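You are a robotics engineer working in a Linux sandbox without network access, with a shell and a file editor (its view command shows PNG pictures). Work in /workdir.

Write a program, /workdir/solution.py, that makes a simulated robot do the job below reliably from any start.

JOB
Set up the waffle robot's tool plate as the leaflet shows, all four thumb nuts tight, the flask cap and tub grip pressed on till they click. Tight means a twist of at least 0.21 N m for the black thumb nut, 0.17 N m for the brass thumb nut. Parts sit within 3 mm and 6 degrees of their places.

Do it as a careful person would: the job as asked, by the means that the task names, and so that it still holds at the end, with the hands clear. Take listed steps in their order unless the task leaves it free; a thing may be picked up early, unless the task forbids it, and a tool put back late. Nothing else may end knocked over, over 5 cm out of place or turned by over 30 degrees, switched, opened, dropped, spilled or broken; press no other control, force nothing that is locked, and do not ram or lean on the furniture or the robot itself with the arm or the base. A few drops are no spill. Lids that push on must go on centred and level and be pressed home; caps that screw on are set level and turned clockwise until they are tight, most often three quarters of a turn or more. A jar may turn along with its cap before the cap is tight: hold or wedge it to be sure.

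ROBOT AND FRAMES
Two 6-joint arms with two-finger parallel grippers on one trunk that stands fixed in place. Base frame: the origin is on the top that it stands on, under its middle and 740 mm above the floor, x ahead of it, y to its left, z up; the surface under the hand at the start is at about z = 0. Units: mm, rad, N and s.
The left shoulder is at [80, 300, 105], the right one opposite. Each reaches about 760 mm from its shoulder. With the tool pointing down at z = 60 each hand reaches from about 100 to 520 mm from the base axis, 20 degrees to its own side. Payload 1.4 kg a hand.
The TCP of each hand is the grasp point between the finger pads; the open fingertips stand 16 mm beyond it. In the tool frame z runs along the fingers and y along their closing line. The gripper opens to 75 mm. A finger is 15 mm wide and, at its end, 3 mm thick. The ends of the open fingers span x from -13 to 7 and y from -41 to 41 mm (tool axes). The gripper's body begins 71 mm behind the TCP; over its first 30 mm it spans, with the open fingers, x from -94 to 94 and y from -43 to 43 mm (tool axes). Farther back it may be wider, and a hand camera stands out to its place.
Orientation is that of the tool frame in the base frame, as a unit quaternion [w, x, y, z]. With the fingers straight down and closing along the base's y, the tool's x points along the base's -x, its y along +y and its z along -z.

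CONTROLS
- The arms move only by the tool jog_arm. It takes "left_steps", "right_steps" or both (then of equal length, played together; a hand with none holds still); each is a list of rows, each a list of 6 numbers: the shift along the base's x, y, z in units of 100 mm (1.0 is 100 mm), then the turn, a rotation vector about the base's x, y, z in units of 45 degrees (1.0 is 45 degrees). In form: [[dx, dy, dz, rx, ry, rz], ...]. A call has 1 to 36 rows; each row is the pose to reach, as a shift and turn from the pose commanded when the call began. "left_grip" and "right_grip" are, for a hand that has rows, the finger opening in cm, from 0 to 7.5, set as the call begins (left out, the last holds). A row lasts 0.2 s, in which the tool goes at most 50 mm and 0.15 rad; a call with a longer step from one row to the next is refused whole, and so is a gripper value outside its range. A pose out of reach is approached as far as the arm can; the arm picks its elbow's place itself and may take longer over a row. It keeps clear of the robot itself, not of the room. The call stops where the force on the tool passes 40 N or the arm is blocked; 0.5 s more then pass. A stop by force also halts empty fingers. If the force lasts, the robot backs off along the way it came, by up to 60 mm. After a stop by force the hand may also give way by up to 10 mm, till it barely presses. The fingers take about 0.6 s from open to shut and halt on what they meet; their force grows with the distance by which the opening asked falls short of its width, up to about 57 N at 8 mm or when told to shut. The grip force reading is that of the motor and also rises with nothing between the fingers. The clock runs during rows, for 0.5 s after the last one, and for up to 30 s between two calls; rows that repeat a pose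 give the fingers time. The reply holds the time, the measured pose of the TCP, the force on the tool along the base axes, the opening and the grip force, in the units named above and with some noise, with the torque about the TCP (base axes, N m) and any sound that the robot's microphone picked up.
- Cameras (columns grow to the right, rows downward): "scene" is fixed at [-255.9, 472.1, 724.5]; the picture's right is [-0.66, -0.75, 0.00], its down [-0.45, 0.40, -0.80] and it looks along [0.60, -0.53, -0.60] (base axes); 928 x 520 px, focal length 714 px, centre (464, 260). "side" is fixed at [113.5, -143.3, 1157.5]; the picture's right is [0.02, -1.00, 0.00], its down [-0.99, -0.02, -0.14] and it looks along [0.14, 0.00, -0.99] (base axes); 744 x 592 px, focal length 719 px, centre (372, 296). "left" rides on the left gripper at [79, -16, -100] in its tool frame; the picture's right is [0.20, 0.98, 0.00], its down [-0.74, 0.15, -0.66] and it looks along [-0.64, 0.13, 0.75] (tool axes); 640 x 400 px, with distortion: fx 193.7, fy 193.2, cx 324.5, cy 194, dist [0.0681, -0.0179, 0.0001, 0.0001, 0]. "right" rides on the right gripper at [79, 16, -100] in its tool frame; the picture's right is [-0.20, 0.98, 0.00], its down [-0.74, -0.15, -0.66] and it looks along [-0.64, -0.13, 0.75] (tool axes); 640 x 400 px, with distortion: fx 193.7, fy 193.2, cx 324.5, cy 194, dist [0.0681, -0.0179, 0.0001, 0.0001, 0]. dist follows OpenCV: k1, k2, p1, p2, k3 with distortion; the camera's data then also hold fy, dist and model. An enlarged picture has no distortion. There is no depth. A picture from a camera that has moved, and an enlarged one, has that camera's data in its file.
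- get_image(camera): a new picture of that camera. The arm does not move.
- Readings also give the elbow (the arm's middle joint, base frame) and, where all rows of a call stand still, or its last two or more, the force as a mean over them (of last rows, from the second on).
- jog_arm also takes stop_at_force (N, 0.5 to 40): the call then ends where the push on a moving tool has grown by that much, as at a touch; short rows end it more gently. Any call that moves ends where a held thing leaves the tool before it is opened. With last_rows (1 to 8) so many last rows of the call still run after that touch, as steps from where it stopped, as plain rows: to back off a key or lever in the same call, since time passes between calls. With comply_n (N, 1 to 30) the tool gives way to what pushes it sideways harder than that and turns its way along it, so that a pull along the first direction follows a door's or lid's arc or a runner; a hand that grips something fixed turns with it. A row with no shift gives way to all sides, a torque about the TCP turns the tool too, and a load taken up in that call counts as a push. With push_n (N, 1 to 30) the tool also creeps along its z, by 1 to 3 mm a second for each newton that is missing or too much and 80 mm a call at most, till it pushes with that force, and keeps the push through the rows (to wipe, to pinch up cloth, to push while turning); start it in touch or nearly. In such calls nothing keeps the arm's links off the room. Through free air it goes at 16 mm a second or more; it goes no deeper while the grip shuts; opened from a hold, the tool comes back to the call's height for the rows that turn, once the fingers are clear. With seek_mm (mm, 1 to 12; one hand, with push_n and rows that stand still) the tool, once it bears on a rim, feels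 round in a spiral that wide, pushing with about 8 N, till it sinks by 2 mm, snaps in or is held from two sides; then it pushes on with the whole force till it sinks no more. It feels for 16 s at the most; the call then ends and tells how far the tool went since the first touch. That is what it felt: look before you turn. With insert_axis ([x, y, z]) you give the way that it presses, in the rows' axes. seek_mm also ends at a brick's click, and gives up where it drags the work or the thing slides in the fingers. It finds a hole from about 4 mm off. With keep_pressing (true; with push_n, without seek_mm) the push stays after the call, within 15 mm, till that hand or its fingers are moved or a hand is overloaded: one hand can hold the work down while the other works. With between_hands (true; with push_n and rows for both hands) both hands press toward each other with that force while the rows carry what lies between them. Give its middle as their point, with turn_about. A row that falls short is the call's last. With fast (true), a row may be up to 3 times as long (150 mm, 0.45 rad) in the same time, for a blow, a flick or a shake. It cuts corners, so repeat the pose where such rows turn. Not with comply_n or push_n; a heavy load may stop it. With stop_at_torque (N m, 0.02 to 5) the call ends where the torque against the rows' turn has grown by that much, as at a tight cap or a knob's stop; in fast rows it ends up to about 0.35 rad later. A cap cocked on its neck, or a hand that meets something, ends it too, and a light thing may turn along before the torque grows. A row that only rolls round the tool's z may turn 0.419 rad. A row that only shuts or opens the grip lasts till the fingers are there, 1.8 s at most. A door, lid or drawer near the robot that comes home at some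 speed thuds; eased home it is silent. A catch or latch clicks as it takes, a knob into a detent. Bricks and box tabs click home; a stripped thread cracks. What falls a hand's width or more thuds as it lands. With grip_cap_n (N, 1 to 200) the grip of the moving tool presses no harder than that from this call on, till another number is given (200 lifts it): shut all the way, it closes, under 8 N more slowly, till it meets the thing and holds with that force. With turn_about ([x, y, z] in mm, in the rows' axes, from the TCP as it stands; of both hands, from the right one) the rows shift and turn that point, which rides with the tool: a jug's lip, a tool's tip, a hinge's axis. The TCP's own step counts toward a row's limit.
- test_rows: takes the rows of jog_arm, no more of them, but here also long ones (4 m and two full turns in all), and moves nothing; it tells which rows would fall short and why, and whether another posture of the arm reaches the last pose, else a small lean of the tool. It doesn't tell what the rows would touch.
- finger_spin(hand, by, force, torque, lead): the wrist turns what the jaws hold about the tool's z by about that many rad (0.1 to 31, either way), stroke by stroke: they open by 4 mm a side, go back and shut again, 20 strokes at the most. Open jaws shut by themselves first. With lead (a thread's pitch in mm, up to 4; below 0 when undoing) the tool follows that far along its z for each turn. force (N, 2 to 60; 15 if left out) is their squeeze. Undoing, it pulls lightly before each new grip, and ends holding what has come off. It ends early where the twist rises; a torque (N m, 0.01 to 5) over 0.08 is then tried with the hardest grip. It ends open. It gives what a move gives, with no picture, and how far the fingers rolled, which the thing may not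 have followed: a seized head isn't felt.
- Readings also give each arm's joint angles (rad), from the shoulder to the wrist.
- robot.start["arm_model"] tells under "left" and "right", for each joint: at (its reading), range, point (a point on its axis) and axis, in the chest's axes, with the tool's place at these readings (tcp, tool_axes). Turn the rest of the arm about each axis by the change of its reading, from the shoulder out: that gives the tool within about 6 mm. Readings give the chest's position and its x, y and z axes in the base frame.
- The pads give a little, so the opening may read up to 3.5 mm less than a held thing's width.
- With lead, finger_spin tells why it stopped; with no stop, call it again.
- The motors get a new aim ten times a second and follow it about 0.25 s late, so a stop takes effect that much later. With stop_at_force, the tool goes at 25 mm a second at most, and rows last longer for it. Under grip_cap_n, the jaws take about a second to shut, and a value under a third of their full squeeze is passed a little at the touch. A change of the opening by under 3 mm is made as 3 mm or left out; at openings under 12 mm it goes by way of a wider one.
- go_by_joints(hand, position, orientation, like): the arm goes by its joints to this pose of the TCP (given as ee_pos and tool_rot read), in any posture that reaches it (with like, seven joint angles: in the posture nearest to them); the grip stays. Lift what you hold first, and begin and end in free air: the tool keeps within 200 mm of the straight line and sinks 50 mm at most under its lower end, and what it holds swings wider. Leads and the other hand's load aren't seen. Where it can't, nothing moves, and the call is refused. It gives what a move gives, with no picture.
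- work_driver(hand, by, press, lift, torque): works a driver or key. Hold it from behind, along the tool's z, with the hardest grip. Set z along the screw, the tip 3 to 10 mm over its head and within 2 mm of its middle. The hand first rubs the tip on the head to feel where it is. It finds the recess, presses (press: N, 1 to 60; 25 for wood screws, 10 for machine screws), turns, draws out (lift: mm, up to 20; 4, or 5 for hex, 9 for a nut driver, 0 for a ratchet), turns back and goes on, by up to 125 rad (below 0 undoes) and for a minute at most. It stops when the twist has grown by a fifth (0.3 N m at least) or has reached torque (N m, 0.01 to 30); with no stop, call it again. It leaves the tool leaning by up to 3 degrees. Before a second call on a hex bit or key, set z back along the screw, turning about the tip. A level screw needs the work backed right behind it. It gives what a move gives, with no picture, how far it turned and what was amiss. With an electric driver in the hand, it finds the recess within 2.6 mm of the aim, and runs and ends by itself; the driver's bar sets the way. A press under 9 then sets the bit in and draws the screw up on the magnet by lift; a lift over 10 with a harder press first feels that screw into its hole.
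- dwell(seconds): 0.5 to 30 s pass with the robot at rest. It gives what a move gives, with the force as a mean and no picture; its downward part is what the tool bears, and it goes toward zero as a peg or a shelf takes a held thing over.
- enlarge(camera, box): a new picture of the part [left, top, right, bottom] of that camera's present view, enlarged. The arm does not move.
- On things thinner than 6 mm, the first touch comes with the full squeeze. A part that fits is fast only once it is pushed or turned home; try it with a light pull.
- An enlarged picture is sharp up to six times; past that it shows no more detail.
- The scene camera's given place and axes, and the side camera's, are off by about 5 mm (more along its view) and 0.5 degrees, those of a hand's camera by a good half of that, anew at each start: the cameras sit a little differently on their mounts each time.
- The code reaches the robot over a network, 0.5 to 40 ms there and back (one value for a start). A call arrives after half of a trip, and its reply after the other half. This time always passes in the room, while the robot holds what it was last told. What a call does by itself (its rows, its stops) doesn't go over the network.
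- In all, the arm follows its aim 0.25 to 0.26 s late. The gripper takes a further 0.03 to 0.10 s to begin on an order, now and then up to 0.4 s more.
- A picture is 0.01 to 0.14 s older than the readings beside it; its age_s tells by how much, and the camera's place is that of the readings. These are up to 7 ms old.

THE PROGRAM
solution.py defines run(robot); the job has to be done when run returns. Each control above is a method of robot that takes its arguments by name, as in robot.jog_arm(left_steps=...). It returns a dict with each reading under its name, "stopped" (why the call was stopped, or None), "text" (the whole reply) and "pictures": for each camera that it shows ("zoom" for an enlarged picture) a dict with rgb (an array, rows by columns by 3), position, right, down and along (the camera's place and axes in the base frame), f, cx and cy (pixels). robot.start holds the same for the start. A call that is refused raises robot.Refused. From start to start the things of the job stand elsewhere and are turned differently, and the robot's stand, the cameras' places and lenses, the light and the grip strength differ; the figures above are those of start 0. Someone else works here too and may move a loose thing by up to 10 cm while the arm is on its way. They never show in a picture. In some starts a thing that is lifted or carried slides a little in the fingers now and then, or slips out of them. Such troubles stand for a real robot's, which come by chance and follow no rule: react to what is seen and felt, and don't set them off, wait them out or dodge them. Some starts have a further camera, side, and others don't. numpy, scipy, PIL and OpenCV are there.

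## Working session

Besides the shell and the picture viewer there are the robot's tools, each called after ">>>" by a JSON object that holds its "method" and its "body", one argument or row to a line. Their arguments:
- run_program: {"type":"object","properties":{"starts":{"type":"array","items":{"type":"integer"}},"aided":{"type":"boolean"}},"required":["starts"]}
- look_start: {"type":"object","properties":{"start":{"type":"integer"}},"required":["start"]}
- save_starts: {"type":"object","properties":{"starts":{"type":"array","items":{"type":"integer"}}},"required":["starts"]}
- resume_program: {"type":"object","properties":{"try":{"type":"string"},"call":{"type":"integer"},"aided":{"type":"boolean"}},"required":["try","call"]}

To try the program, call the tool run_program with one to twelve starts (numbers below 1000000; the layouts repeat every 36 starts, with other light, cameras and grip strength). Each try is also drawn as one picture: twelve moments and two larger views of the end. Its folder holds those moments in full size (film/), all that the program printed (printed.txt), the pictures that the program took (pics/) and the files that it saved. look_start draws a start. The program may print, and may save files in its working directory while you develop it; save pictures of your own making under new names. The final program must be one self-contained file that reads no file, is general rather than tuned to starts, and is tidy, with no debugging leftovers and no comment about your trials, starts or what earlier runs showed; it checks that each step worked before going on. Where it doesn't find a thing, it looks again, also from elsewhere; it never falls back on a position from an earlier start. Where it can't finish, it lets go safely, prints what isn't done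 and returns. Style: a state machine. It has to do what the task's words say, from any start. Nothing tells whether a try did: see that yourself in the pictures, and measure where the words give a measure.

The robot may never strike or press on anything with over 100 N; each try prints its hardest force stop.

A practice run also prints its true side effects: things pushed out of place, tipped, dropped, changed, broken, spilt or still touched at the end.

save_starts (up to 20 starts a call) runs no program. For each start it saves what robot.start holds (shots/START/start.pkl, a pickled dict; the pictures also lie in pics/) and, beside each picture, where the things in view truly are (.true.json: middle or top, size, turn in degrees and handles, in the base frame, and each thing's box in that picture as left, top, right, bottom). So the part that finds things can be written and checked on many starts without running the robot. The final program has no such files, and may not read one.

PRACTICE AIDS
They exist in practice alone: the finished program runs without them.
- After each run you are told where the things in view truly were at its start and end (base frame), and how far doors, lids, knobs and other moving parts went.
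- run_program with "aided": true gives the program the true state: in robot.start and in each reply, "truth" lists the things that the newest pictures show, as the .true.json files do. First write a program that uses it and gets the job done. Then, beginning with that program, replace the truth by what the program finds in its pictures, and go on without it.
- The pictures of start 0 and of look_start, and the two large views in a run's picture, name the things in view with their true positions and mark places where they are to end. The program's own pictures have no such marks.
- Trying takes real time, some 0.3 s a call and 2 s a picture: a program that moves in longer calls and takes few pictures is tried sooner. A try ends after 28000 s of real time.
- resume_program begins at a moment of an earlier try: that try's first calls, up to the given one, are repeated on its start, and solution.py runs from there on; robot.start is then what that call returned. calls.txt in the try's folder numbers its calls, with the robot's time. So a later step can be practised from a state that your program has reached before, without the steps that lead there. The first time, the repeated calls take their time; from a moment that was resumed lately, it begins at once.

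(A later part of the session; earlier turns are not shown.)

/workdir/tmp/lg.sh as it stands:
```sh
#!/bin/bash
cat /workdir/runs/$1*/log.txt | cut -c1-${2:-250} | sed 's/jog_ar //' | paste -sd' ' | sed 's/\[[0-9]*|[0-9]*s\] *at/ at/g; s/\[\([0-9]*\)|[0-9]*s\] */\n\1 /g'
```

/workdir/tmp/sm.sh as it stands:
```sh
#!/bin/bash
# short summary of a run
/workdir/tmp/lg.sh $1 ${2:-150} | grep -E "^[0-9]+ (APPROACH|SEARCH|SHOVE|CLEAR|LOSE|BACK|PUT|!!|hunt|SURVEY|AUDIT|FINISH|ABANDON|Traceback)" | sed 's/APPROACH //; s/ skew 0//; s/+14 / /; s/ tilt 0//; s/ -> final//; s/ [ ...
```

>>> {"method": "run_program", "body": {
  "starts": [271,20,21,22,23,24,25,26,27,28,29]
}}

```text
start 271: the program ran to its end; ended at 1235 s after 909 calls; force stops 0; side effects: none; picture: runs/071_start271/film.png
truly, at the start (base frame, mm): fork dock middle [259.0, 473.0, 6.0], turned 70.0 degrees; flask holder middle [478.0, 517.0, 18.0], turned -157.0 degrees; tub cradle middle [190.0, 43.0, 8.0], turned 79.0 degrees; fork body middle [372.0, 638.0, 23.0], turned 64.0 degrees; fork skewer middle [240.0, 681.0, 6.0], turned -76.0 degrees; fork skewer middle [385.0, 742.0, 6.0], turned -61.0 degrees; fork clamp middle [49.0, 495.0, 8.0], turned -143.0 degrees; small flask middle [619.0, -69.0, 46.0], turned 131.0 degrees; small batter tub middle [320.0, -178.0, 23.0], turned -36.0 degrees; corded pull block middle [441.0, 37.0, 16.0], turned 4.0 degrees; oil brush middle [430.0, 137.0, 36.0], turned 137.0 degrees; black thumb nut middle [430.0, 403.0, 8.0], turned 168.0 degrees; black thumb nut middle [521.0, 158.0, 8.0], turned 172.0 degrees; black thumb nut middle [502.0, 323.0, 8.0], turned -106.0 degrees; brass thumb nut middle [137.0, 319.0, 8.0], turned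 -2.0 degrees; flask cap middle [492.0, 243.0, 9.0], turned -94.0 degrees
truly, at the end (base frame, mm): fork dock middle [276.0, 375.0, 18.0], turned -90.0 degrees; flask holder middle [278.0, 285.0, 30.0], turned -90.0 degrees; tub cradle middle [315.0, 199.0, 20.0], turned -90.0 degrees; fork body middle [304.0, 375.0, 38.0], turned -89.0 degrees; fork skewer middle [348.0, 394.0, 32.0], turned -90.0 degrees; fork skewer middle [348.0, 355.0, 32.0], turned -90.0 degrees; fork clamp middle [304.0, 375.0, 43.0], turned 88.0 degrees; small flask middle [306.0, 285.0, 62.0], turned -63.0 degrees; small batter tub middle [342.0, 199.0, 39.0], turned -90.0 degrees; corded pull block middle [260.0, 120.0, 28.0], turned 90.0 degrees; oil brush middle [360.0, 120.0, 52.0], turned 137.0 degrees; black thumb nut middle [237.0, 200.0, 30.0], turned 140.0 degrees; black thumb nut middle [237.0, 375.0, 30.0], turned 73.0 degrees; black thumb nut middle [237.0, 285.0, 30.0], turned -30.0 degrees; brass thumb nut middle [304.0, 375.0, 59.0], turned 58.0 degrees; flask cap middle [306.0, 285.0, 105.0], turned -109.0 degrees
The plate is set up.
real 1610 cpu 119 MB 382

start 20: the program ran to its end; ended at 2070 s after 1230 calls; force stops 0; side effects: none; picture: runs/071_start20/film.png
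truly, at the start (base frame, mm): fork dock middle [206.0, 532.0, 6.0], turned -57.0 degrees; flask holder middle [436.0, 500.0, 18.0], turned -96.0 degrees; tub cradle middle [161.0, -61.0, 8.0], turned 59.0 degrees; fork body middle [59.0, 522.0, 23.0], turned -56.0 degrees; fork skewer middle [335.0, 673.0, 6.0], turned 29.0 degrees; fork skewer middle [450.0, 615.0, 6.0], turned -85.0 degrees; fork clamp middle [136.0, 664.0, 8.0], turned -36.0 degrees; small flask middle [549.0, -114.0, 46.0], turned 116.0 degrees; small batter tub middle [286.0, -231.0, 23.0], turned -13.0 degrees; corded pull block middle [381.0, 30.0, 16.0], turned 12.0 degrees; oil brush middle [424.0, 146.0, 36.0], turned 11.0 degrees; black thumb nut middle [335.0, 487.0, 8.0], turned -9.0 degrees; black thumb nut middle [451.0, 418.0, 8.0], turned 82.0 degrees; black thumb nut middle [175.0, 281.0, 8.0], turned 19.0 degrees; brass thumb nut middle [513.0, 218.0, 8.0], turned -35.0 degrees; flask cap middle [510.0, 94.0, 9.0], turned -132.0 degrees
truly, at the end (base frame, mm): fork dock middle [276.0, 375.0, 18.0], turned -90.0 degrees; flask holder middle [278.0, 285.0, 30.0], turned -90.0 degrees; tub cradle middle [315.0, 200.0, 20.0], turned -90.0 degrees; fork body middle [304.0, 375.0, 38.0], turned -89.0 degrees; fork skewer middle [348.0, 355.0, 32.0], turned -91.0 degrees; fork skewer middle [348.0, 393.0, 32.0], turned -91.0 degrees; fork clamp middle [303.0, 375.0, 43.0], turned -92.0 degrees; small flask middle [305.0, 287.0, 62.0], turned -168.0 degrees; small batter tub middle [343.0, 200.0, 39.0], turned -90.0 degrees; corded pull block middle [260.0, 120.0, 28.0], turned -90.0 degrees; oil brush middle [360.0, 120.0, 52.0], turned 11.0 degrees; black thumb nut middle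 [237.0, 285.0, 30.0], turned -171.0 degrees; black thumb nut middle [237.0, 375.0, 30.0], turned -50.0 degrees; black thumb nut middle [237.0, 200.0, 30.0], turned 144.0 degrees; brass thumb nut middle [304.0, 375.0, 59.0], turned -23.0 degrees; flask cap middle [305.0, 287.0, 105.0], turned 78.0 degrees
The plate is set up.
real 2941 cpu 768 MB 380

start 21: the program ran to its end; ended at 1125 s after 807 calls; force stops 0; side effects: none; picture: runs/071_start21/film.png
truly, at the start (base frame, mm): fork dock middle [127.0, 28.0, 6.0], turned 178.0 degrees; flask holder middle [327.0, 80.0, 18.0], turned -85.0 degrees; tub cradle middle [203.0, -413.0, 8.0], turned 100.0 degrees; fork body middle [169.0, 228.0, 23.0], turned -37.0 degrees; fork skewer middle [320.0, 295.0, 6.0], turned 82.0 degrees; fork skewer middle [564.0, 232.0, 6.0], turned -28.0 degrees; fork clamp middle [357.0, 225.0, 8.0], turned -11.0 degrees; small flask middle [493.0, -369.0, 46.0], turned -16.0 degrees; small batter tub middle [582.0, -488.0, 23.0], turned 42.0 degrees; corded pull block middle [355.0, -591.0, 16.0], turned 177.0 degrees; oil brush middle [422.0, -475.0, 36.0], turned -159.0 degrees; black thumb nut middle [450.0, -72.0, 8.0], turned 40.0 degrees; black thumb nut middle [492.0, -9.0, 8.0], turned -73.0 degrees; black thumb nut middle [178.0, -156.0, 8.0], turned -77.0 degrees; brass thumb nut middle [487.0, -272.0, 8.0], turned 18.0 degrees; flask cap middle [145.0, -98.0, 9.0], turned 108.0 degrees
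truly, at the end (base frame, mm): fork dock middle [277.0, -25.0, 18.0], turned -90.0 degrees; flask holder middle [278.0, -115.0, 30.0], turned -90.0 degrees; tub cradle middle [315.0, -200.0, 20.0], turned -90.0 degrees; fork body middle [304.0, -26.0, 38.0], turned 91.0 degrees; fork skewer middle [348.0, -7.0, 32.0], turned -90.0 degrees; fork skewer middle [348.0, -45.0, 32.0], turned -90.0 degrees; fork clamp middle [304.0, -26.0, 43.0], turned -92.0 degrees; small flask middle [306.0, -114.0, 62.0], turned 30.0 degrees; small batter tub middle [342.0, -200.0, 39.0], turned -90.0 degrees; corded pull block middle [260.0, -280.0, 28.0], turned -89.0 degrees; oil brush middle [360.0, -280.0, 52.0], turned -114.0 degrees; black thumb nut middle [237.0, -115.0, 30.0], turned 55.0 degrees; black thumb nut middle [237.0, -25.0, 30.0], turned -81.0 degrees; black thumb nut middle [237.0, -200.0, 30.0], turned -61.0 degrees; brass thumb nut middle [304.0, -26.0, 59.0], turned 12.0 degrees; flask cap middle [306.0, -114.0, 105.0], turned -132.0 degrees
The plate is set up.
real 1452 cpu 95 MB 367

start 22: the program ran to its end; ended at 1247 s after 855 calls; force stops 0; side effects: none; picture: runs/071_start22/film.png
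truly, at the start (base frame, mm): fork dock middle [146.0, -43.0, 6.0], turned 144.0 degrees; flask holder middle [298.0, 74.0, 18.0], turned -94.0 degrees; tub cradle middle [241.0, -391.0, 8.0], turned 118.0 degrees; fork body middle [313.0, 197.0, 23.0], turned -150.0 degrees; fork skewer middle [424.0, 273.0, 6.0], turned -65.0 degrees; fork skewer middle [458.0, 156.0, 6.0], turned 58.0 degrees; fork clamp middle [124.0, 79.0, 8.0], turned 100.0 degrees; small flask middle [453.0, -277.0, 46.0], turned -130.0 degrees; small batter tub middle [191.0, -546.0, 23.0], turned 107.0 degrees; corded pull block middle [482.0, 5.0, 16.0], turned 20.0 degrees; oil brush middle [455.0, -430.0, 36.0], turned 51.0 degrees; black thumb nut middle [189.0, 178.0, 8.0], turned 18.0 degrees; black thumb nut middle [508.0, -65.0, 8.0], turned 59.0 degrees; black thumb nut middle [459.0, 73.0, 8.0], turned 80.0 degrees; brass thumb nut middle [429.0, -152.0, 8.0], turned -142.0 degrees; flask cap middle [458.0, -578.0, 9.0], turned 152.0 degrees
truly, at the end (base frame, mm): fork dock middle [277.0, -25.0, 18.0], turned -90.0 degrees; flask holder middle [279.0, -115.0, 30.0], turned -90.0 degrees; tub cradle middle [314.0, -201.0, 20.0], turned -90.0 degrees; fork body middle [304.0, -25.0, 38.0], turned -89.0 degrees; fork skewer middle [348.0, -44.0, 32.0], turned -91.0 degrees; fork skewer middle [348.0, -6.0, 32.0], turned -91.0 degrees; fork clamp middle [304.0, -25.0, 43.0], turned 87.0 degrees; small flask middle [307.0, -114.0, 62.0], turned -100.0 degrees; small batter tub middle [341.0, -201.0, 39.0], turned -90.0 degrees; corded pull block middle [260.0, -280.0, 28.0], turned 90.0 degrees; oil brush middle [360.0, -280.0, 52.0], turned 109.0 degrees; black thumb nut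 middle [237.0, -25.0, 30.0], turned -168.0 degrees; black thumb nut middle [237.0, -200.0, 30.0], turned 49.0 degrees; black thumb nut middle [237.0, -115.0, 30.0], turned 4.0 degrees; brass thumb nut middle [304.0, -25.0, 59.0], turned 102.0 degrees; flask cap middle [307.0, -114.0, 105.0], turned 93.0 degrees
The plate is set up.
real 1665 cpu 168 MB 370

start 23: the program ran to its end; ended at 1250 s after 909 calls; force stops 0; side effects: none; picture: runs/071_start23/film.png
truly, at the start (base frame, mm): fork dock middle [186.0, 178.0, 6.0], turned -144.0 degrees; flask holder middle [588.0, 207.0, 18.0], turned -97.0 degrees; tub cradle middle [247.0, -342.0, 8.0], turned -97.0 degrees; fork body middle [445.0, 100.0, 23.0], turned -92.0 degrees; fork skewer middle [242.0, 356.0, 6.0], turned 57.0 degrees; fork skewer middle [442.0, 285.0, 6.0], turned -99.0 degrees; fork clamp middle [311.0, 227.0, 8.0], turned -83.0 degrees; small flask middle [498.0, -448.0, 46.0], turned 5.0 degrees; small batter tub middle [334.0, -543.0, 23.0], turned 80.0 degrees; corded pull block middle [501.0, -518.0, 16.0], turned -175.0 degrees; oil brush middle [393.0, -451.0, 36.0], turned 14.0 degrees; black thumb nut middle [411.0, 230.0, 8.0], turned -54.0 degrees; black thumb nut middle [144.0, -158.0, 8.0], turned -164.0 degrees; black thumb nut middle [455.0, 20.0, 8.0], turned -156.0 degrees; brass thumb nut middle [319.0, 94.0, 8.0], turned 51.0 degrees; flask cap middle [413.0, -359.0, 9.0], turned -141.0 degrees
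truly, at the end (base frame, mm): fork dock middle [276.0, 25.0, 18.0], turned -90.0 degrees; flask holder middle [278.0, -65.0, 30.0], turned -90.0 degrees; tub cradle middle [314.0, -150.0, 20.0], turned -90.0 degrees; fork body middle [304.0, 25.0, 38.0], turned 91.0 degrees; fork skewer middle [348.0, 6.0, 32.0], turned -90.0 degrees; fork skewer middle [348.0, 43.0, 32.0], turned -90.0 degrees; fork clamp middle [304.0, 25.0, 43.0], turned -92.0 degrees; small flask middle [306.0, -66.0, 62.0], turned -71.0 degrees; small batter tub middle [341.0, -150.0, 39.0], turned -90.0 degrees; corded pull block middle [260.0, -230.0, 28.0], turned -90.0 degrees; oil brush middle [360.0, -230.0, 52.0], turned -166.0 degrees; black thumb nut middle [237.0, 25.0, 30.0], turned -120.0 degrees; black thumb nut middle [237.0, -150.0, 30.0], turned -135.0 degrees; black thumb nut middle [237.0, -65.0, 30.0], turned 164.0 degrees; brass thumb nut middle [304.0, 25.0, 59.0], turned 152.0 degrees; flask cap middle [306.0, -66.0, 105.0], turned -67.0 degrees
The plate is set up.
real 1679 cpu 130 MB 381

start 24: the program ran to its end; ended at 1041 s after 762 calls; force stops 0; side effects: none; picture: runs/071_start24/film.png
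truly, at the start (base frame, mm): fork dock middle [297.0, 116.0, 6.0], turned 84.0 degrees; flask holder middle [486.0, 57.0, 18.0], turned -111.0 degrees; tub cradle middle [256.0, -381.0, 8.0], turned 73.0 degrees; fork body middle [191.0, 234.0, 23.0], turned 10.0 degrees; fork skewer middle [325.0, 358.0, 6.0], turned 62.0 degrees; fork skewer middle [591.0, 231.0, 6.0], turned -64.0 degrees; fork clamp middle [390.0, 207.0, 8.0], turned -142.0 degrees; small flask middle [594.0, -540.0, 46.0], turned -83.0 degrees; small batter tub middle [261.0, -544.0, 23.0], turned -149.0 degrees; corded pull block middle [569.0, -467.0, 16.0], turned 6.0 degrees; oil brush middle [436.0, -368.0, 36.0], turned 13.0 degrees; black thumb nut middle [147.0, 40.0, 8.0], turned -133.0 degrees; black thumb nut middle [502.0, -229.0, 8.0], turned 23.0 degrees; black thumb nut middle [177.0, -76.0, 8.0], turned -31.0 degrees; brass thumb nut middle [173.0, -188.0, 8.0], turned -103.0 degrees; flask cap middle [447.0, -272.0, 9.0], turned 141.0 degrees
truly, at the end (base frame, mm): fork dock middle [276.0, -25.0, 18.0], turned -90.0 degrees; flask holder middle [279.0, -115.0, 30.0], turned -90.0 degrees; tub cradle middle [315.0, -201.0, 20.0], turned -90.0 degrees; fork body middle [304.0, -25.0, 38.0], turned 91.0 degrees; fork skewer middle [348.0, -44.0, 32.0], turned -90.0 degrees; fork skewer middle [348.0, -6.0, 32.0], turned -90.0 degrees; fork clamp middle [304.0, -25.0, 43.0], turned -92.0 degrees; small flask middle [307.0, -114.0, 62.0], turned -7.0 degrees; small batter tub middle [342.0, -200.0, 39.0], turned -90.0 degrees; corded pull block middle [260.0, -280.0, 28.0], turned 90.0 degrees; oil brush middle [360.0, -280.0, 52.0], turned 28.0 degrees; black thumb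 nut middle [237.0, -115.0, 30.0], turned 169.0 degrees; black thumb nut middle [237.0, -25.0, 30.0], turned 58.0 degrees; black thumb nut middle [237.0, -200.0, 30.0], turned 4.0 degrees; brass thumb nut middle [304.0, -25.0, 59.0], turned -91.0 degrees; flask cap middle [307.0, -114.0, 105.0], turned -144.0 degrees
The plate is set up.
real 1367 cpu 88 MB 372

start 25: the program ran to its end; ended at 1114 s after 776 calls; force stops 0; side effects: none; picture: runs/071_start25/film.png
truly, at the start (base frame, mm): fork dock middle [161.0, -89.0, 6.0], turned 164.0 degrees; flask holder middle [415.0, -26.0, 18.0], turned -93.0 degrees; tub cradle middle [138.0, -486.0, 8.0], turned 79.0 degrees; fork body middle [304.0, -30.0, 23.0], turned -108.0 degrees; fork skewer middle [425.0, 117.0, 6.0], turned 165.0 degrees; fork skewer middle [152.0, 48.0, 6.0], turned 25.0 degrees; fork clamp middle [316.0, 66.0, 8.0], turned 40.0 degrees; small flask middle [426.0, -685.0, 46.0], turned 154.0 degrees; small batter tub middle [236.0, -621.0, 23.0], turned -55.0 degrees; corded pull block middle [164.0, -380.0, 16.0], turned -119.0 degrees; oil brush middle [443.0, -516.0, 36.0], turned 16.0 degrees; black thumb nut middle [357.0, 185.0, 8.0], turned 68.0 degrees; black thumb nut middle [521.0, 23.0, 8.0], turned 97.0 degrees; black thumb nut middle [500.0, -274.0, 8.0], turned 44.0 degrees; brass thumb nut middle [499.0, -398.0, 8.0], turned -167.0 degrees; flask cap middle [323.0, -470.0, 9.0], turned -104.0 degrees
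truly, at the end (base frame, mm): fork dock middle [277.0, -125.0, 18.0], turned -90.0 degrees; flask holder middle [279.0, -215.0, 30.0], turned -90.0 degrees; tub cradle middle [314.0, -300.0, 20.0], turned -90.0 degrees; fork body middle [304.0, -125.0, 38.0], turned -89.0 degrees; fork skewer middle [348.0, -144.0, 32.0], turned -90.0 degrees; fork skewer middle [348.0, -106.0, 32.0], turned -90.0 degrees; fork clamp middle [304.0, -124.0, 43.0], turned 89.0 degrees; small flask middle [306.0, -214.0, 62.0], turned -146.0 degrees; small batter tub middle [342.0, -299.0, 39.0], turned -90.0 degrees; corded pull block middle [260.0, -380.0, 28.0], turned -90.0 degrees; oil brush middle [360.0, -380.0, 52.0], turned 31.0 degrees; black thumb nut middle [237.0, -125.0, 30.0], turned -20.0 degrees; black thumb nut middle [237.0, -215.0, 30.0], turned 24.0 degrees; black thumb nut middle [237.0, -300.0, 30.0], turned 123.0 degrees; brass thumb nut middle [304.0, -125.0, 59.0], turned 37.0 degrees; flask cap middle [306.0, -214.0, 105.0], turned -45.0 degrees
The plate is set up.
real 1404 cpu 85 MB 373

start 26: the program ran to its end; ended at 1161 s after 896 calls; force stops 0; side effects: none; picture: runs/071_start26/film.png
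truly, at the start (base frame, mm): fork dock middle [211.0, 102.0, 6.0], turned 171.0 degrees; flask holder middle [453.0, 105.0, 18.0], turned 167.0 degrees; tub cradle middle [148.0, -147.0, 8.0], turned -9.0 degrees; fork body middle [259.0, 220.0, 23.0], turned -97.0 degrees; fork skewer middle [517.0, 204.0, 6.0], turned -94.0 degrees; fork skewer middle [384.0, 259.0, 6.0], turned -93.0 degrees; fork clamp middle [119.0, 96.0, 8.0], turned 129.0 degrees; small flask middle [265.0, -602.0, 46.0], turned 131.0 degrees; small batter tub middle [405.0, -372.0, 23.0], turned -46.0 degrees; corded pull block middle [300.0, -479.0, 16.0], turned -92.0 degrees; oil brush middle [553.0, -514.0, 36.0], turned -96.0 degrees; black thumb nut middle [487.0, -118.0, 8.0], turned 10.0 degrees; black thumb nut middle [429.0, -65.0, 8.0], turned 7.0 degrees; black thumb nut middle [430.0, -214.0, 8.0], turned 88.0 degrees; brass thumb nut middle [497.0, -273.0, 8.0], turned 33.0 degrees; flask cap middle [497.0, -180.0, 9.0], turned -176.0 degrees
truly, at the end (base frame, mm): fork dock middle [276.0, -25.0, 18.0], turned -90.0 degrees; flask holder middle [278.0, -115.0, 30.0], turned -90.0 degrees; tub cradle middle [314.0, -200.0, 20.0], turned -90.0 degrees; fork body middle [304.0, -25.0, 38.0], turned -89.0 degrees; fork skewer middle [348.0, -44.0, 32.0], turned -90.0 degrees; fork skewer middle [348.0, -6.0, 32.0], turned -90.0 degrees; fork clamp middle [304.0, -25.0, 43.0], turned 89.0 degrees; small flask middle [307.0, -115.0, 62.0], turned -123.0 degrees; small batter tub middle [341.0, -199.0, 39.0], turned -90.0 degrees; corded pull block middle [260.0, -280.0, 28.0], turned 90.0 degrees; oil brush middle [360.0, -280.0, 52.0], turned -66.0 degrees; black thumb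 nut middle [237.0, -25.0, 30.0], turned 17.0 degrees; black thumb nut middle [237.0, -115.0, 30.0], turned -69.0 degrees; black thumb nut middle [237.0, -200.0, 30.0], turned 90.0 degrees; brass thumb nut middle [304.0, -25.0, 59.0], turned 31.0 degrees; flask cap middle [307.0, -115.0, 105.0], turned 64.0 degrees
The plate is set up.
real 1536 cpu 129 MB 370

start 27: the program ran to its end; ended at 1065 s after 794 calls; force stops 0; side effects: none; picture: runs/071_start27/film.png
truly, at the start (base frame, mm): fork dock middle [146.0, 122.0, 6.0], turned 92.0 degrees; flask holder middle [359.0, 288.0, 18.0], turned 95.0 degrees; tub cradle middle [318.0, -348.0, 8.0], turned -161.0 degrees; fork body middle [199.0, 415.0, 23.0], turned -36.0 degrees; fork skewer middle [422.0, 436.0, 6.0], turned 25.0 degrees; fork skewer middle [525.0, 307.0, 6.0], turned -124.0 degrees; fork clamp middle [492.0, 221.0, 8.0], turned -156.0 degrees; small flask middle [470.0, -323.0, 46.0], turned -177.0 degrees; small batter tub middle [190.0, -309.0, 23.0], turned 176.0 degrees; corded pull block middle [572.0, -309.0, 16.0], turned -36.0 degrees; oil brush middle [426.0, -37.0, 36.0], turned -134.0 degrees; black thumb nut middle [288.0, 505.0, 8.0], turned 3.0 degrees; black thumb nut middle [479.0, 81.0, 8.0], turned 36.0 degrees; black thumb nut middle [456.0, -137.0, 8.0], turned 176.0 degrees; brass thumb nut middle [122.0, -189.0, 8.0], turned -4.0 degrees; flask cap middle [227.0, -171.0, 9.0], turned -2.0 degrees
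truly, at the end (base frame, mm): fork dock middle [276.0, 175.0, 18.0], turned -90.0 degrees; flask holder middle [279.0, 85.0, 30.0], turned -90.0 degrees; tub cradle middle [315.0, 0.0, 20.0], turned -90.0 degrees; fork body middle [304.0, 175.0, 38.0], turned -89.0 degrees; fork skewer middle [348.0, 156.0, 32.0], turned -90.0 degrees; fork skewer middle [348.0, 194.0, 32.0], turned -90.0 degrees; fork clamp middle [304.0, 175.0, 43.0], turned -92.0 degrees; small flask middle [306.0, 83.0, 62.0], turned 18.0 degrees; small batter tub middle [342.0, 0.0, 39.0], turned -89.0 degrees; corded pull block middle [260.0, -80.0, 28.0], turned 90.0 degrees; oil brush middle [360.0, -80.0, 52.0], turned -135.0 degrees; black thumb nut middle [237.0, 175.0, 30.0], turned -171.0 degrees; black thumb nut middle [237.0, 0.0, 30.0], turned -171.0 degrees; black thumb nut middle [237.0, 85.0, 30.0], turned 30.0 degrees; brass thumb nut middle [304.0, 175.0, 59.0], turned 142.0 degrees; flask cap middle [306.0, 83.0, 105.0], turned 27.0 degrees
The plate is set up.
real 1396 cpu 93 MB 365

start 28: the program ran to its end; ended at 1179 s after 835 calls; force stops 0; side effects: none; picture: runs/071_start28/film.png
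truly, at the start (base frame, mm): fork dock middle [178.0, -102.0, 6.0], turned 19.0 degrees; flask holder middle [419.0, -9.0, 18.0], turned -99.0 degrees; tub cradle middle [388.0, -455.0, 8.0], turned -90.0 degrees; fork body middle [164.0, 152.0, 23.0], turned -94.0 degrees; fork skewer middle [279.0, 57.0, 6.0], turned 72.0 degrees; fork skewer middle [458.0, 228.0, 6.0], turned -49.0 degrees; fork clamp middle [281.0, 212.0, 8.0], turned 77.0 degrees; small flask middle [506.0, -610.0, 46.0], turned -38.0 degrees; small batter tub middle [318.0, -723.0, 23.0], turned -9.0 degrees; corded pull block middle [469.0, -342.0, 16.0], turned 100.0 degrees; oil brush middle [344.0, -587.0, 36.0], turned 117.0 degrees; black thumb nut middle [429.0, -143.0, 8.0], turned 109.0 degrees; black thumb nut middle [622.0, 79.0, 8.0], turned -24.0 degrees; black thumb nut middle [475.0, 120.0, 8.0], turned -163.0 degrees; brass thumb nut middle [174.0, -201.0, 8.0], turned -24.0 degrees; flask cap middle [484.0, -242.0, 9.0], turned 172.0 degrees
truly, at the end (base frame, mm): fork dock middle [276.0, -125.0, 18.0], turned -90.0 degrees; flask holder middle [278.0, -215.0, 30.0], turned -90.0 degrees; tub cradle middle [315.0, -300.0, 20.0], turned -90.0 degrees; fork body middle [304.0, -125.0, 38.0], turned 91.0 degrees; fork skewer middle [348.0, -107.0, 32.0], turned -91.0 degrees; fork skewer middle [348.0, -145.0, 32.0], turned -91.0 degrees; fork clamp middle [304.0, -125.0, 43.0], turned 87.0 degrees; small flask middle [307.0, -216.0, 62.0], turned 7.0 degrees; small batter tub middle [342.0, -300.0, 39.0], turned -90.0 degrees; corded pull block middle [260.0, -380.0, 28.0], turned -90.0 degrees; oil brush middle [360.0, -380.0, 52.0], turned 147.0 degrees; black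 thumb nut middle [237.0, -300.0, 30.0], turned 80.0 degrees; black thumb nut middle [237.0, -125.0, 30.0], turned -95.0 degrees; black thumb nut middle [237.0, -215.0, 30.0], turned 125.0 degrees; brass thumb nut middle [304.0, -125.0, 59.0], turned 58.0 degrees; flask cap middle [307.0, -216.0, 105.0], turned -8.0 degrees
The plate is set up.
real 1563 cpu 130 MB 388

start 29: the program ran to its end; ended at 2530 s after 1919 calls; force stops 0; side effects: none; picture: runs/071_start29/film.png
truly, at the start (base frame, mm): fork dock middle [-12.0, 445.0, 6.0], turned -128.0 degrees; flask holder middle [434.0, 409.0, 18.0], turned -172.0 degrees; tub cradle middle [270.0, 90.0, 8.0], turned -91.0 degrees; fork body middle [258.0, 516.0, 23.0], turned -29.0 degrees; fork skewer middle [343.0, 690.0, 6.0], turned 23.0 degrees; fork skewer middle [496.0, 693.0, 6.0], turned -177.0 degrees; fork clamp middle [220.0, 637.0, 8.0], turned -156.0 degrees; small flask middle [468.0, -89.0, 46.0], turned -143.0 degrees; small batter tub middle [283.0, -73.0, 23.0], turned -43.0 degrees; corded pull block middle [405.0, 129.0, 16.0], turned -79.0 degrees; oil brush middle [111.0, -54.0, 36.0], turned -157.0 degrees; black thumb nut middle [463.0, 173.0, 8.0], turned -117.0 degrees; black thumb nut middle [379.0, 205.0, 8.0], turned -154.0 degrees; black thumb nut middle [400.0, 535.0, 8.0], turned 132.0 degrees; brass thumb nut middle [120.0, 221.0, 8.0], turned -132.0 degrees; flask cap middle [453.0, 51.0, 9.0], turned 124.0 degrees
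truly, at the end (base frame, mm): fork dock middle [226.0, 425.0, 18.0], turned -90.0 degrees; flask holder middle [228.0, 335.0, 30.0], turned -90.0 degrees; tub cradle middle [265.0, 250.0, 20.0], turned -90.0 degrees; fork body middle [254.0, 425.0, 38.0], turned 91.0 degrees; fork skewer middle [298.0, 444.0, 32.0], turned -90.0 degrees; fork skewer middle [298.0, 406.0, 32.0], turned -90.0 degrees; fork clamp middle [254.0, 425.0, 43.0], turned 88.0 degrees; small flask middle [256.0, 335.0, 62.0], turned -54.0 degrees; small batter tub middle [292.0, 251.0, 39.0], turned -90.0 degrees; corded pull block middle [210.0, 170.0, 28.0], turned -90.0 degrees; oil brush middle [310.0, 170.0, 52.0], turned -97.0 degrees; black thumb nut middle [187.0, 425.0, 30.0], turned 25.0 degrees; black thumb nut middle [187.0, 250.0, 30.0], turned 104.0 degrees; black thumb nut middle [187.0, 335.0, 30.0], turned -117.0 degrees; brass thumb nut middle [254.0, 425.0, 59.0], turned 107.0 degrees; flask cap middle [256.0, 335.0, 105.0], turned 65.0 degrees
The plate is set up.
real 3107 cpu 308 MB 379
```

```bash
cd /workdir; sh tmp/sm.sh 071_start20 | head -70; echo ======; sh tmp/sm.sh 071_start29 | head -110
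```

```text
0 SURVEY  
193 cradle right w30 at [134 -47 -0] -> [233 -2 0] 
217 cradle left w30 at [233 -1 0] 
246 holder left w58 tilt 10 at [463 496 -0] 
269 SEARCH  
276 hunt cap -> [509.0 93.0 -1.1][-0 -1 11] 0.98 42 False 4s 
283 hunt cap -> [508.4 93.1 -0.3][-0 -1 0] 0.99 67 True 4s 
285 dock left w30 at [229 547 -0] 
310 nut left w28 tilt -10 at [173 281 0] 
373 nut left w28 at [334 487 0] 
444 nut left w28 at [450 418 0] 
510 body left w44 at [58 523 0] 
533 skewer left w12 at [406 610 -0] 
560 skewer left w12 tilt -17 at [303 392 29] 
587 skewer left w12 at [356 634 -0] 
611 clamp left w36 at [136 665 0] 
639 brass left w24 at [512 217 0] 
712 tub right w50 at [283 -232 0] -> [134 -5 0] 
726 !! Slipped 
726 LOSE_LOAD  
728 SEARCH  
735 hunt tub -> [330.1 -270.8 0.4][-1 0 -15] 0.86 237 False 5s 
742 hunt tub -> [330.3 -270.9 0.5][-0 0 -15] 0.84 460 True 7s 
744 tub right w50 at [331 -271 0] -> [134 -5 0] 
769 tub left w50 at [134 -5 0] 
782 !! Slipped 
782 LOSE_LOAD  
784 SEARCH  
792 hunt tub -> [133.3 -7.9 0.2][-0 -1 -117] 0.71 160 False 6s 
800 hunt tub -> [133.0 -8.4 0.6][-1 -1 -117] 0.84 465 True 10s 
802 tub left w50 at [134 -8 0] 
829 flask right w21 tilt -19 at [546 -116 -0] -> [235 -25 0] 
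852 flask left w21 at [234 -25 0] 
881 grip left w32 tilt 49 at [481 278 11] -> [207 455 0] 
904 grip left w32 at [207 454 -1] 
928 cap left w29 tilt -1 at [508 93 0] 
951 SURVEY  
957 hunt brush -> [429.9 150.2 -7.1][-0 -1 -0] 0.90 57 False 40s 
964 hunt brush -> [425.9 145.7 -10.9][0 0 5] 0.69 27 False 43s 
970 hunt brush -> None 22s 
976 hunt brush -> [689.4 83.8 82.9][37 -75 -111] 0.68 18 False 14s 
982 hunt brush -> None 18s 
990 hunt brush -> [426.5 142.9 -4.4][-0 -0 0] 0.93 63 False 24s 
997 hunt brush -> [422.6 146.4 -1.3][0 -1 5] 0.93 44 False 18s 
1003 hunt brush -> None 16s 
1009 hunt brush -> None 19s 
1017 hunt brush -> [424.5 150.0 -2.4][1 -0 4] 0.91 63 False 26s 
1026 hunt brush -> [425.4 146.0 -3.0][0 -1 -0] 0.94 65 False 25s 
1034 hunt brush -> None 13s 
1040 hunt brush -> None 16s 
1046 hunt brush -> None 20s 
1052 hunt brush -> [421.9 144.9 -2.5][-0 0 5] 0.96 47 False 20s 
1058 hunt brush -> None 19s 
1064 hunt brush -> None 15s 
1072 hunt brush -> [422.6 145.0 -2.1][-0 -0 0] 0.91 55 False 19s 
1078 hunt brush -> [582.0 382.7 32.6][101 9 8] 0.66 24 False 14s 
1087 hunt brush -> [426.3 150.1 -3.9][0 -1 5] 0.96 68 False 27s 
1095 hunt brush -> None 17s 
1101 hunt brush -> None 12s 
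1107 hunt brush -> None 13s 
1113 hunt brush -> [423.0 149.7 -4.0][0 -0 0] 0.93 64 False 18s 
1119 hunt brush -> [425.5 147.0 -4.2][-0 -0 4] 0.95 65 False 12s 
1127 hunt brush -> None 11s 
1135 hunt brush -> [423.4 149.4 -2.6][0 -0 0] 0.92 65 False 12s 
1141 hunt brush -> None 9s 
1141 SEARCH  
1149 hunt brush -> [423.8 144.7 -3.1][-0 -0 5] 0.90 55 False 4s 
1156 hunt brush -> [423.1 145.0 -2.1][-0 -0 0] 0.91 80 True 6s 
1158 brush left w30 at [422 145 -0] 
1186 pull left w37 at [378 30 -0] 
======
0 SURVEY  
62 cradle left w30 tilt -10 at [298 86 0] 
87 holder left w58 at [437 379 -0] 
113 dock left w30 at [9 425 -0] -> [128 27 0] 
136 dock left w30 at [127 27 0] 
164 nut left w28 tilt -10 at [378 203 -0] 
251 SEARCH  
260 hunt nut -> [187.1 248.7 26.4][-0 -0 -90] 0.94 42 False 3s 
268 hunt nut -> [186.7 247.6 27.2][-1 0 15] 0.96 78 True 3s 
335 SEARCH  
344 hunt nut -> [187.2 249.0 24.5][-1 0 15] 0.94 41 False 3s 
352 hunt nut -> [186.7 247.7 25.5][-1 0 -0] 0.94 75 True 3s 
419 SEARCH  
428 hunt nut -> [187.7 249.9 22.2][-1 -1 -0] 0.94 41 False 2s 
436 hunt nut -> [186.9 248.1 23.6][-1 -0 -0] 0.93 76 True 3s 
503 SEARCH  
512 hunt nut -> [187.2 248.8 21.3][-1 -0 -0] 0.92 39 False 2s 
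520 hunt nut -> [186.8 247.8 22.0][-1 0 -0] 0.93 76 True 3s 
552 nut left w28 tilt -9 at [398 534 -0] 
637 SEARCH  
645 hunt nut -> [186.9 335.0 27.2][-0 0 150] 0.91 43 False 2s 
650 hunt nut -> [186.3 333.8 28.0][-1 0 -90] 0.91 75 True 3s 
716 SEARCH  
724 hunt nut -> [187.0 335.5 26.3][-0 -0 -90] 0.92 42 False 2s 
729 hunt nut -> [186.4 333.9 27.3][-1 0 -90] 0.92 75 True 3s 
795 SEARCH  
803 hunt nut -> [187.0 335.2 25.8][-0 0 11] 0.91 41 False 2s 
808 hunt nut -> [186.4 334.0 26.7][-0 1 -90] 0.92 76 True 3s 
875 SEARCH  
883 hunt nut -> [186.8 334.8 25.2][-0 -0 -169] 0.92 41 False 2s 
888 hunt nut -> [186.5 334.1 25.7][-1 -0 -90] 0.94 74 True 5s 
954 SEARCH  
962 hunt nut -> [187.0 335.3 23.9][-1 -0 -90] 0.95 40 False 5s 
967 hunt nut -> [186.6 334.3 24.6][-1 0 11] 0.93 74 True 6s 
1033 SEARCH  
1041 hunt nut -> [187.1 335.6 23.1][-0 -0 -90] 0.95 40 False 3s 
1046 hunt nut -> [186.8 334.4 23.9][-1 -1 -90] 0.93 77 True 5s 
1112 SEARCH  
1120 hunt nut -> [187.3 335.7 22.4][-0 -1 -90] 0.96 41 False 4s 
1125 hunt nut -> [187.0 334.7 23.1][-0 -1 -89] 0.93 80 True 5s 
1191 SEARCH  
1199 hunt nut -> [187.3 335.5 21.9][0 -1 -169] 0.97 40 False 3s 
1204 hunt nut -> [187.0 334.7 22.5][-0 -1 -90] 0.91 75 True 5s 
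1270 SEARCH  
1278 hunt nut -> [187.3 335.5 21.3][-1 -1 11] 0.97 39 False 4s 
1283 hunt nut -> [186.9 334.2 22.1][-1 -0 11] 0.93 73 True 6s 
1349 SEARCH  
1357 hunt nut -> [187.4 335.7 20.4][-0 -1 11] 0.96 39 False 4s 
1362 hunt nut -> [187.0 334.6 21.3][-0 -0 11] 0.93 75 True 6s 
1398 nut left w28 at [464 173 -0] 
1464 body left w44 at [256 515 -0] 
1488 skewer left w12 at [358 649 0] 
1513 skewer left w12 tilt 49 at [491 739 -0] -> [242 54 0] 
1536 skewer left w12 at [243 53 0] 
1563 clamp left w60 at [218 636 0] 
1595 brass right w24+6 tilt 39 at [120 219 0] -> [255 69 0] 
1621 brass left w24 at [256 67 -0] 
1695 tub left w50 at [285 -74 -0] 
1720 flask left w21 tilt 29 at [471 -89 0] 
1748 grip left w32 at [386 294 11] -> [187 87 11] 
1771 grip right w32 tilt 49 at [186 86 11] -> [145 12 0] 
1794 grip left w32 at [145 10 -0] 
1819 cap left w29 at [454 51 -0] 
1844 brush left w30 at [113 -56 0] 
1873 pull left w37 at [406 129 0] 
1896 AUDIT cradle [0.3 -0.2 -0.1] 0.2 holder [-0.2 -0.4 -0.3] 0.3 dock [0.1 0.2 -0.5] 0.3 nut [-0.1 
1918 FINISH cradle [0.3 -0.2 -0.1] 0.2 holder [-0.2 -0.4 -0.3] 0.3 dock [0.1 0.2 -0.5] 0.3 nut [-0.1
```

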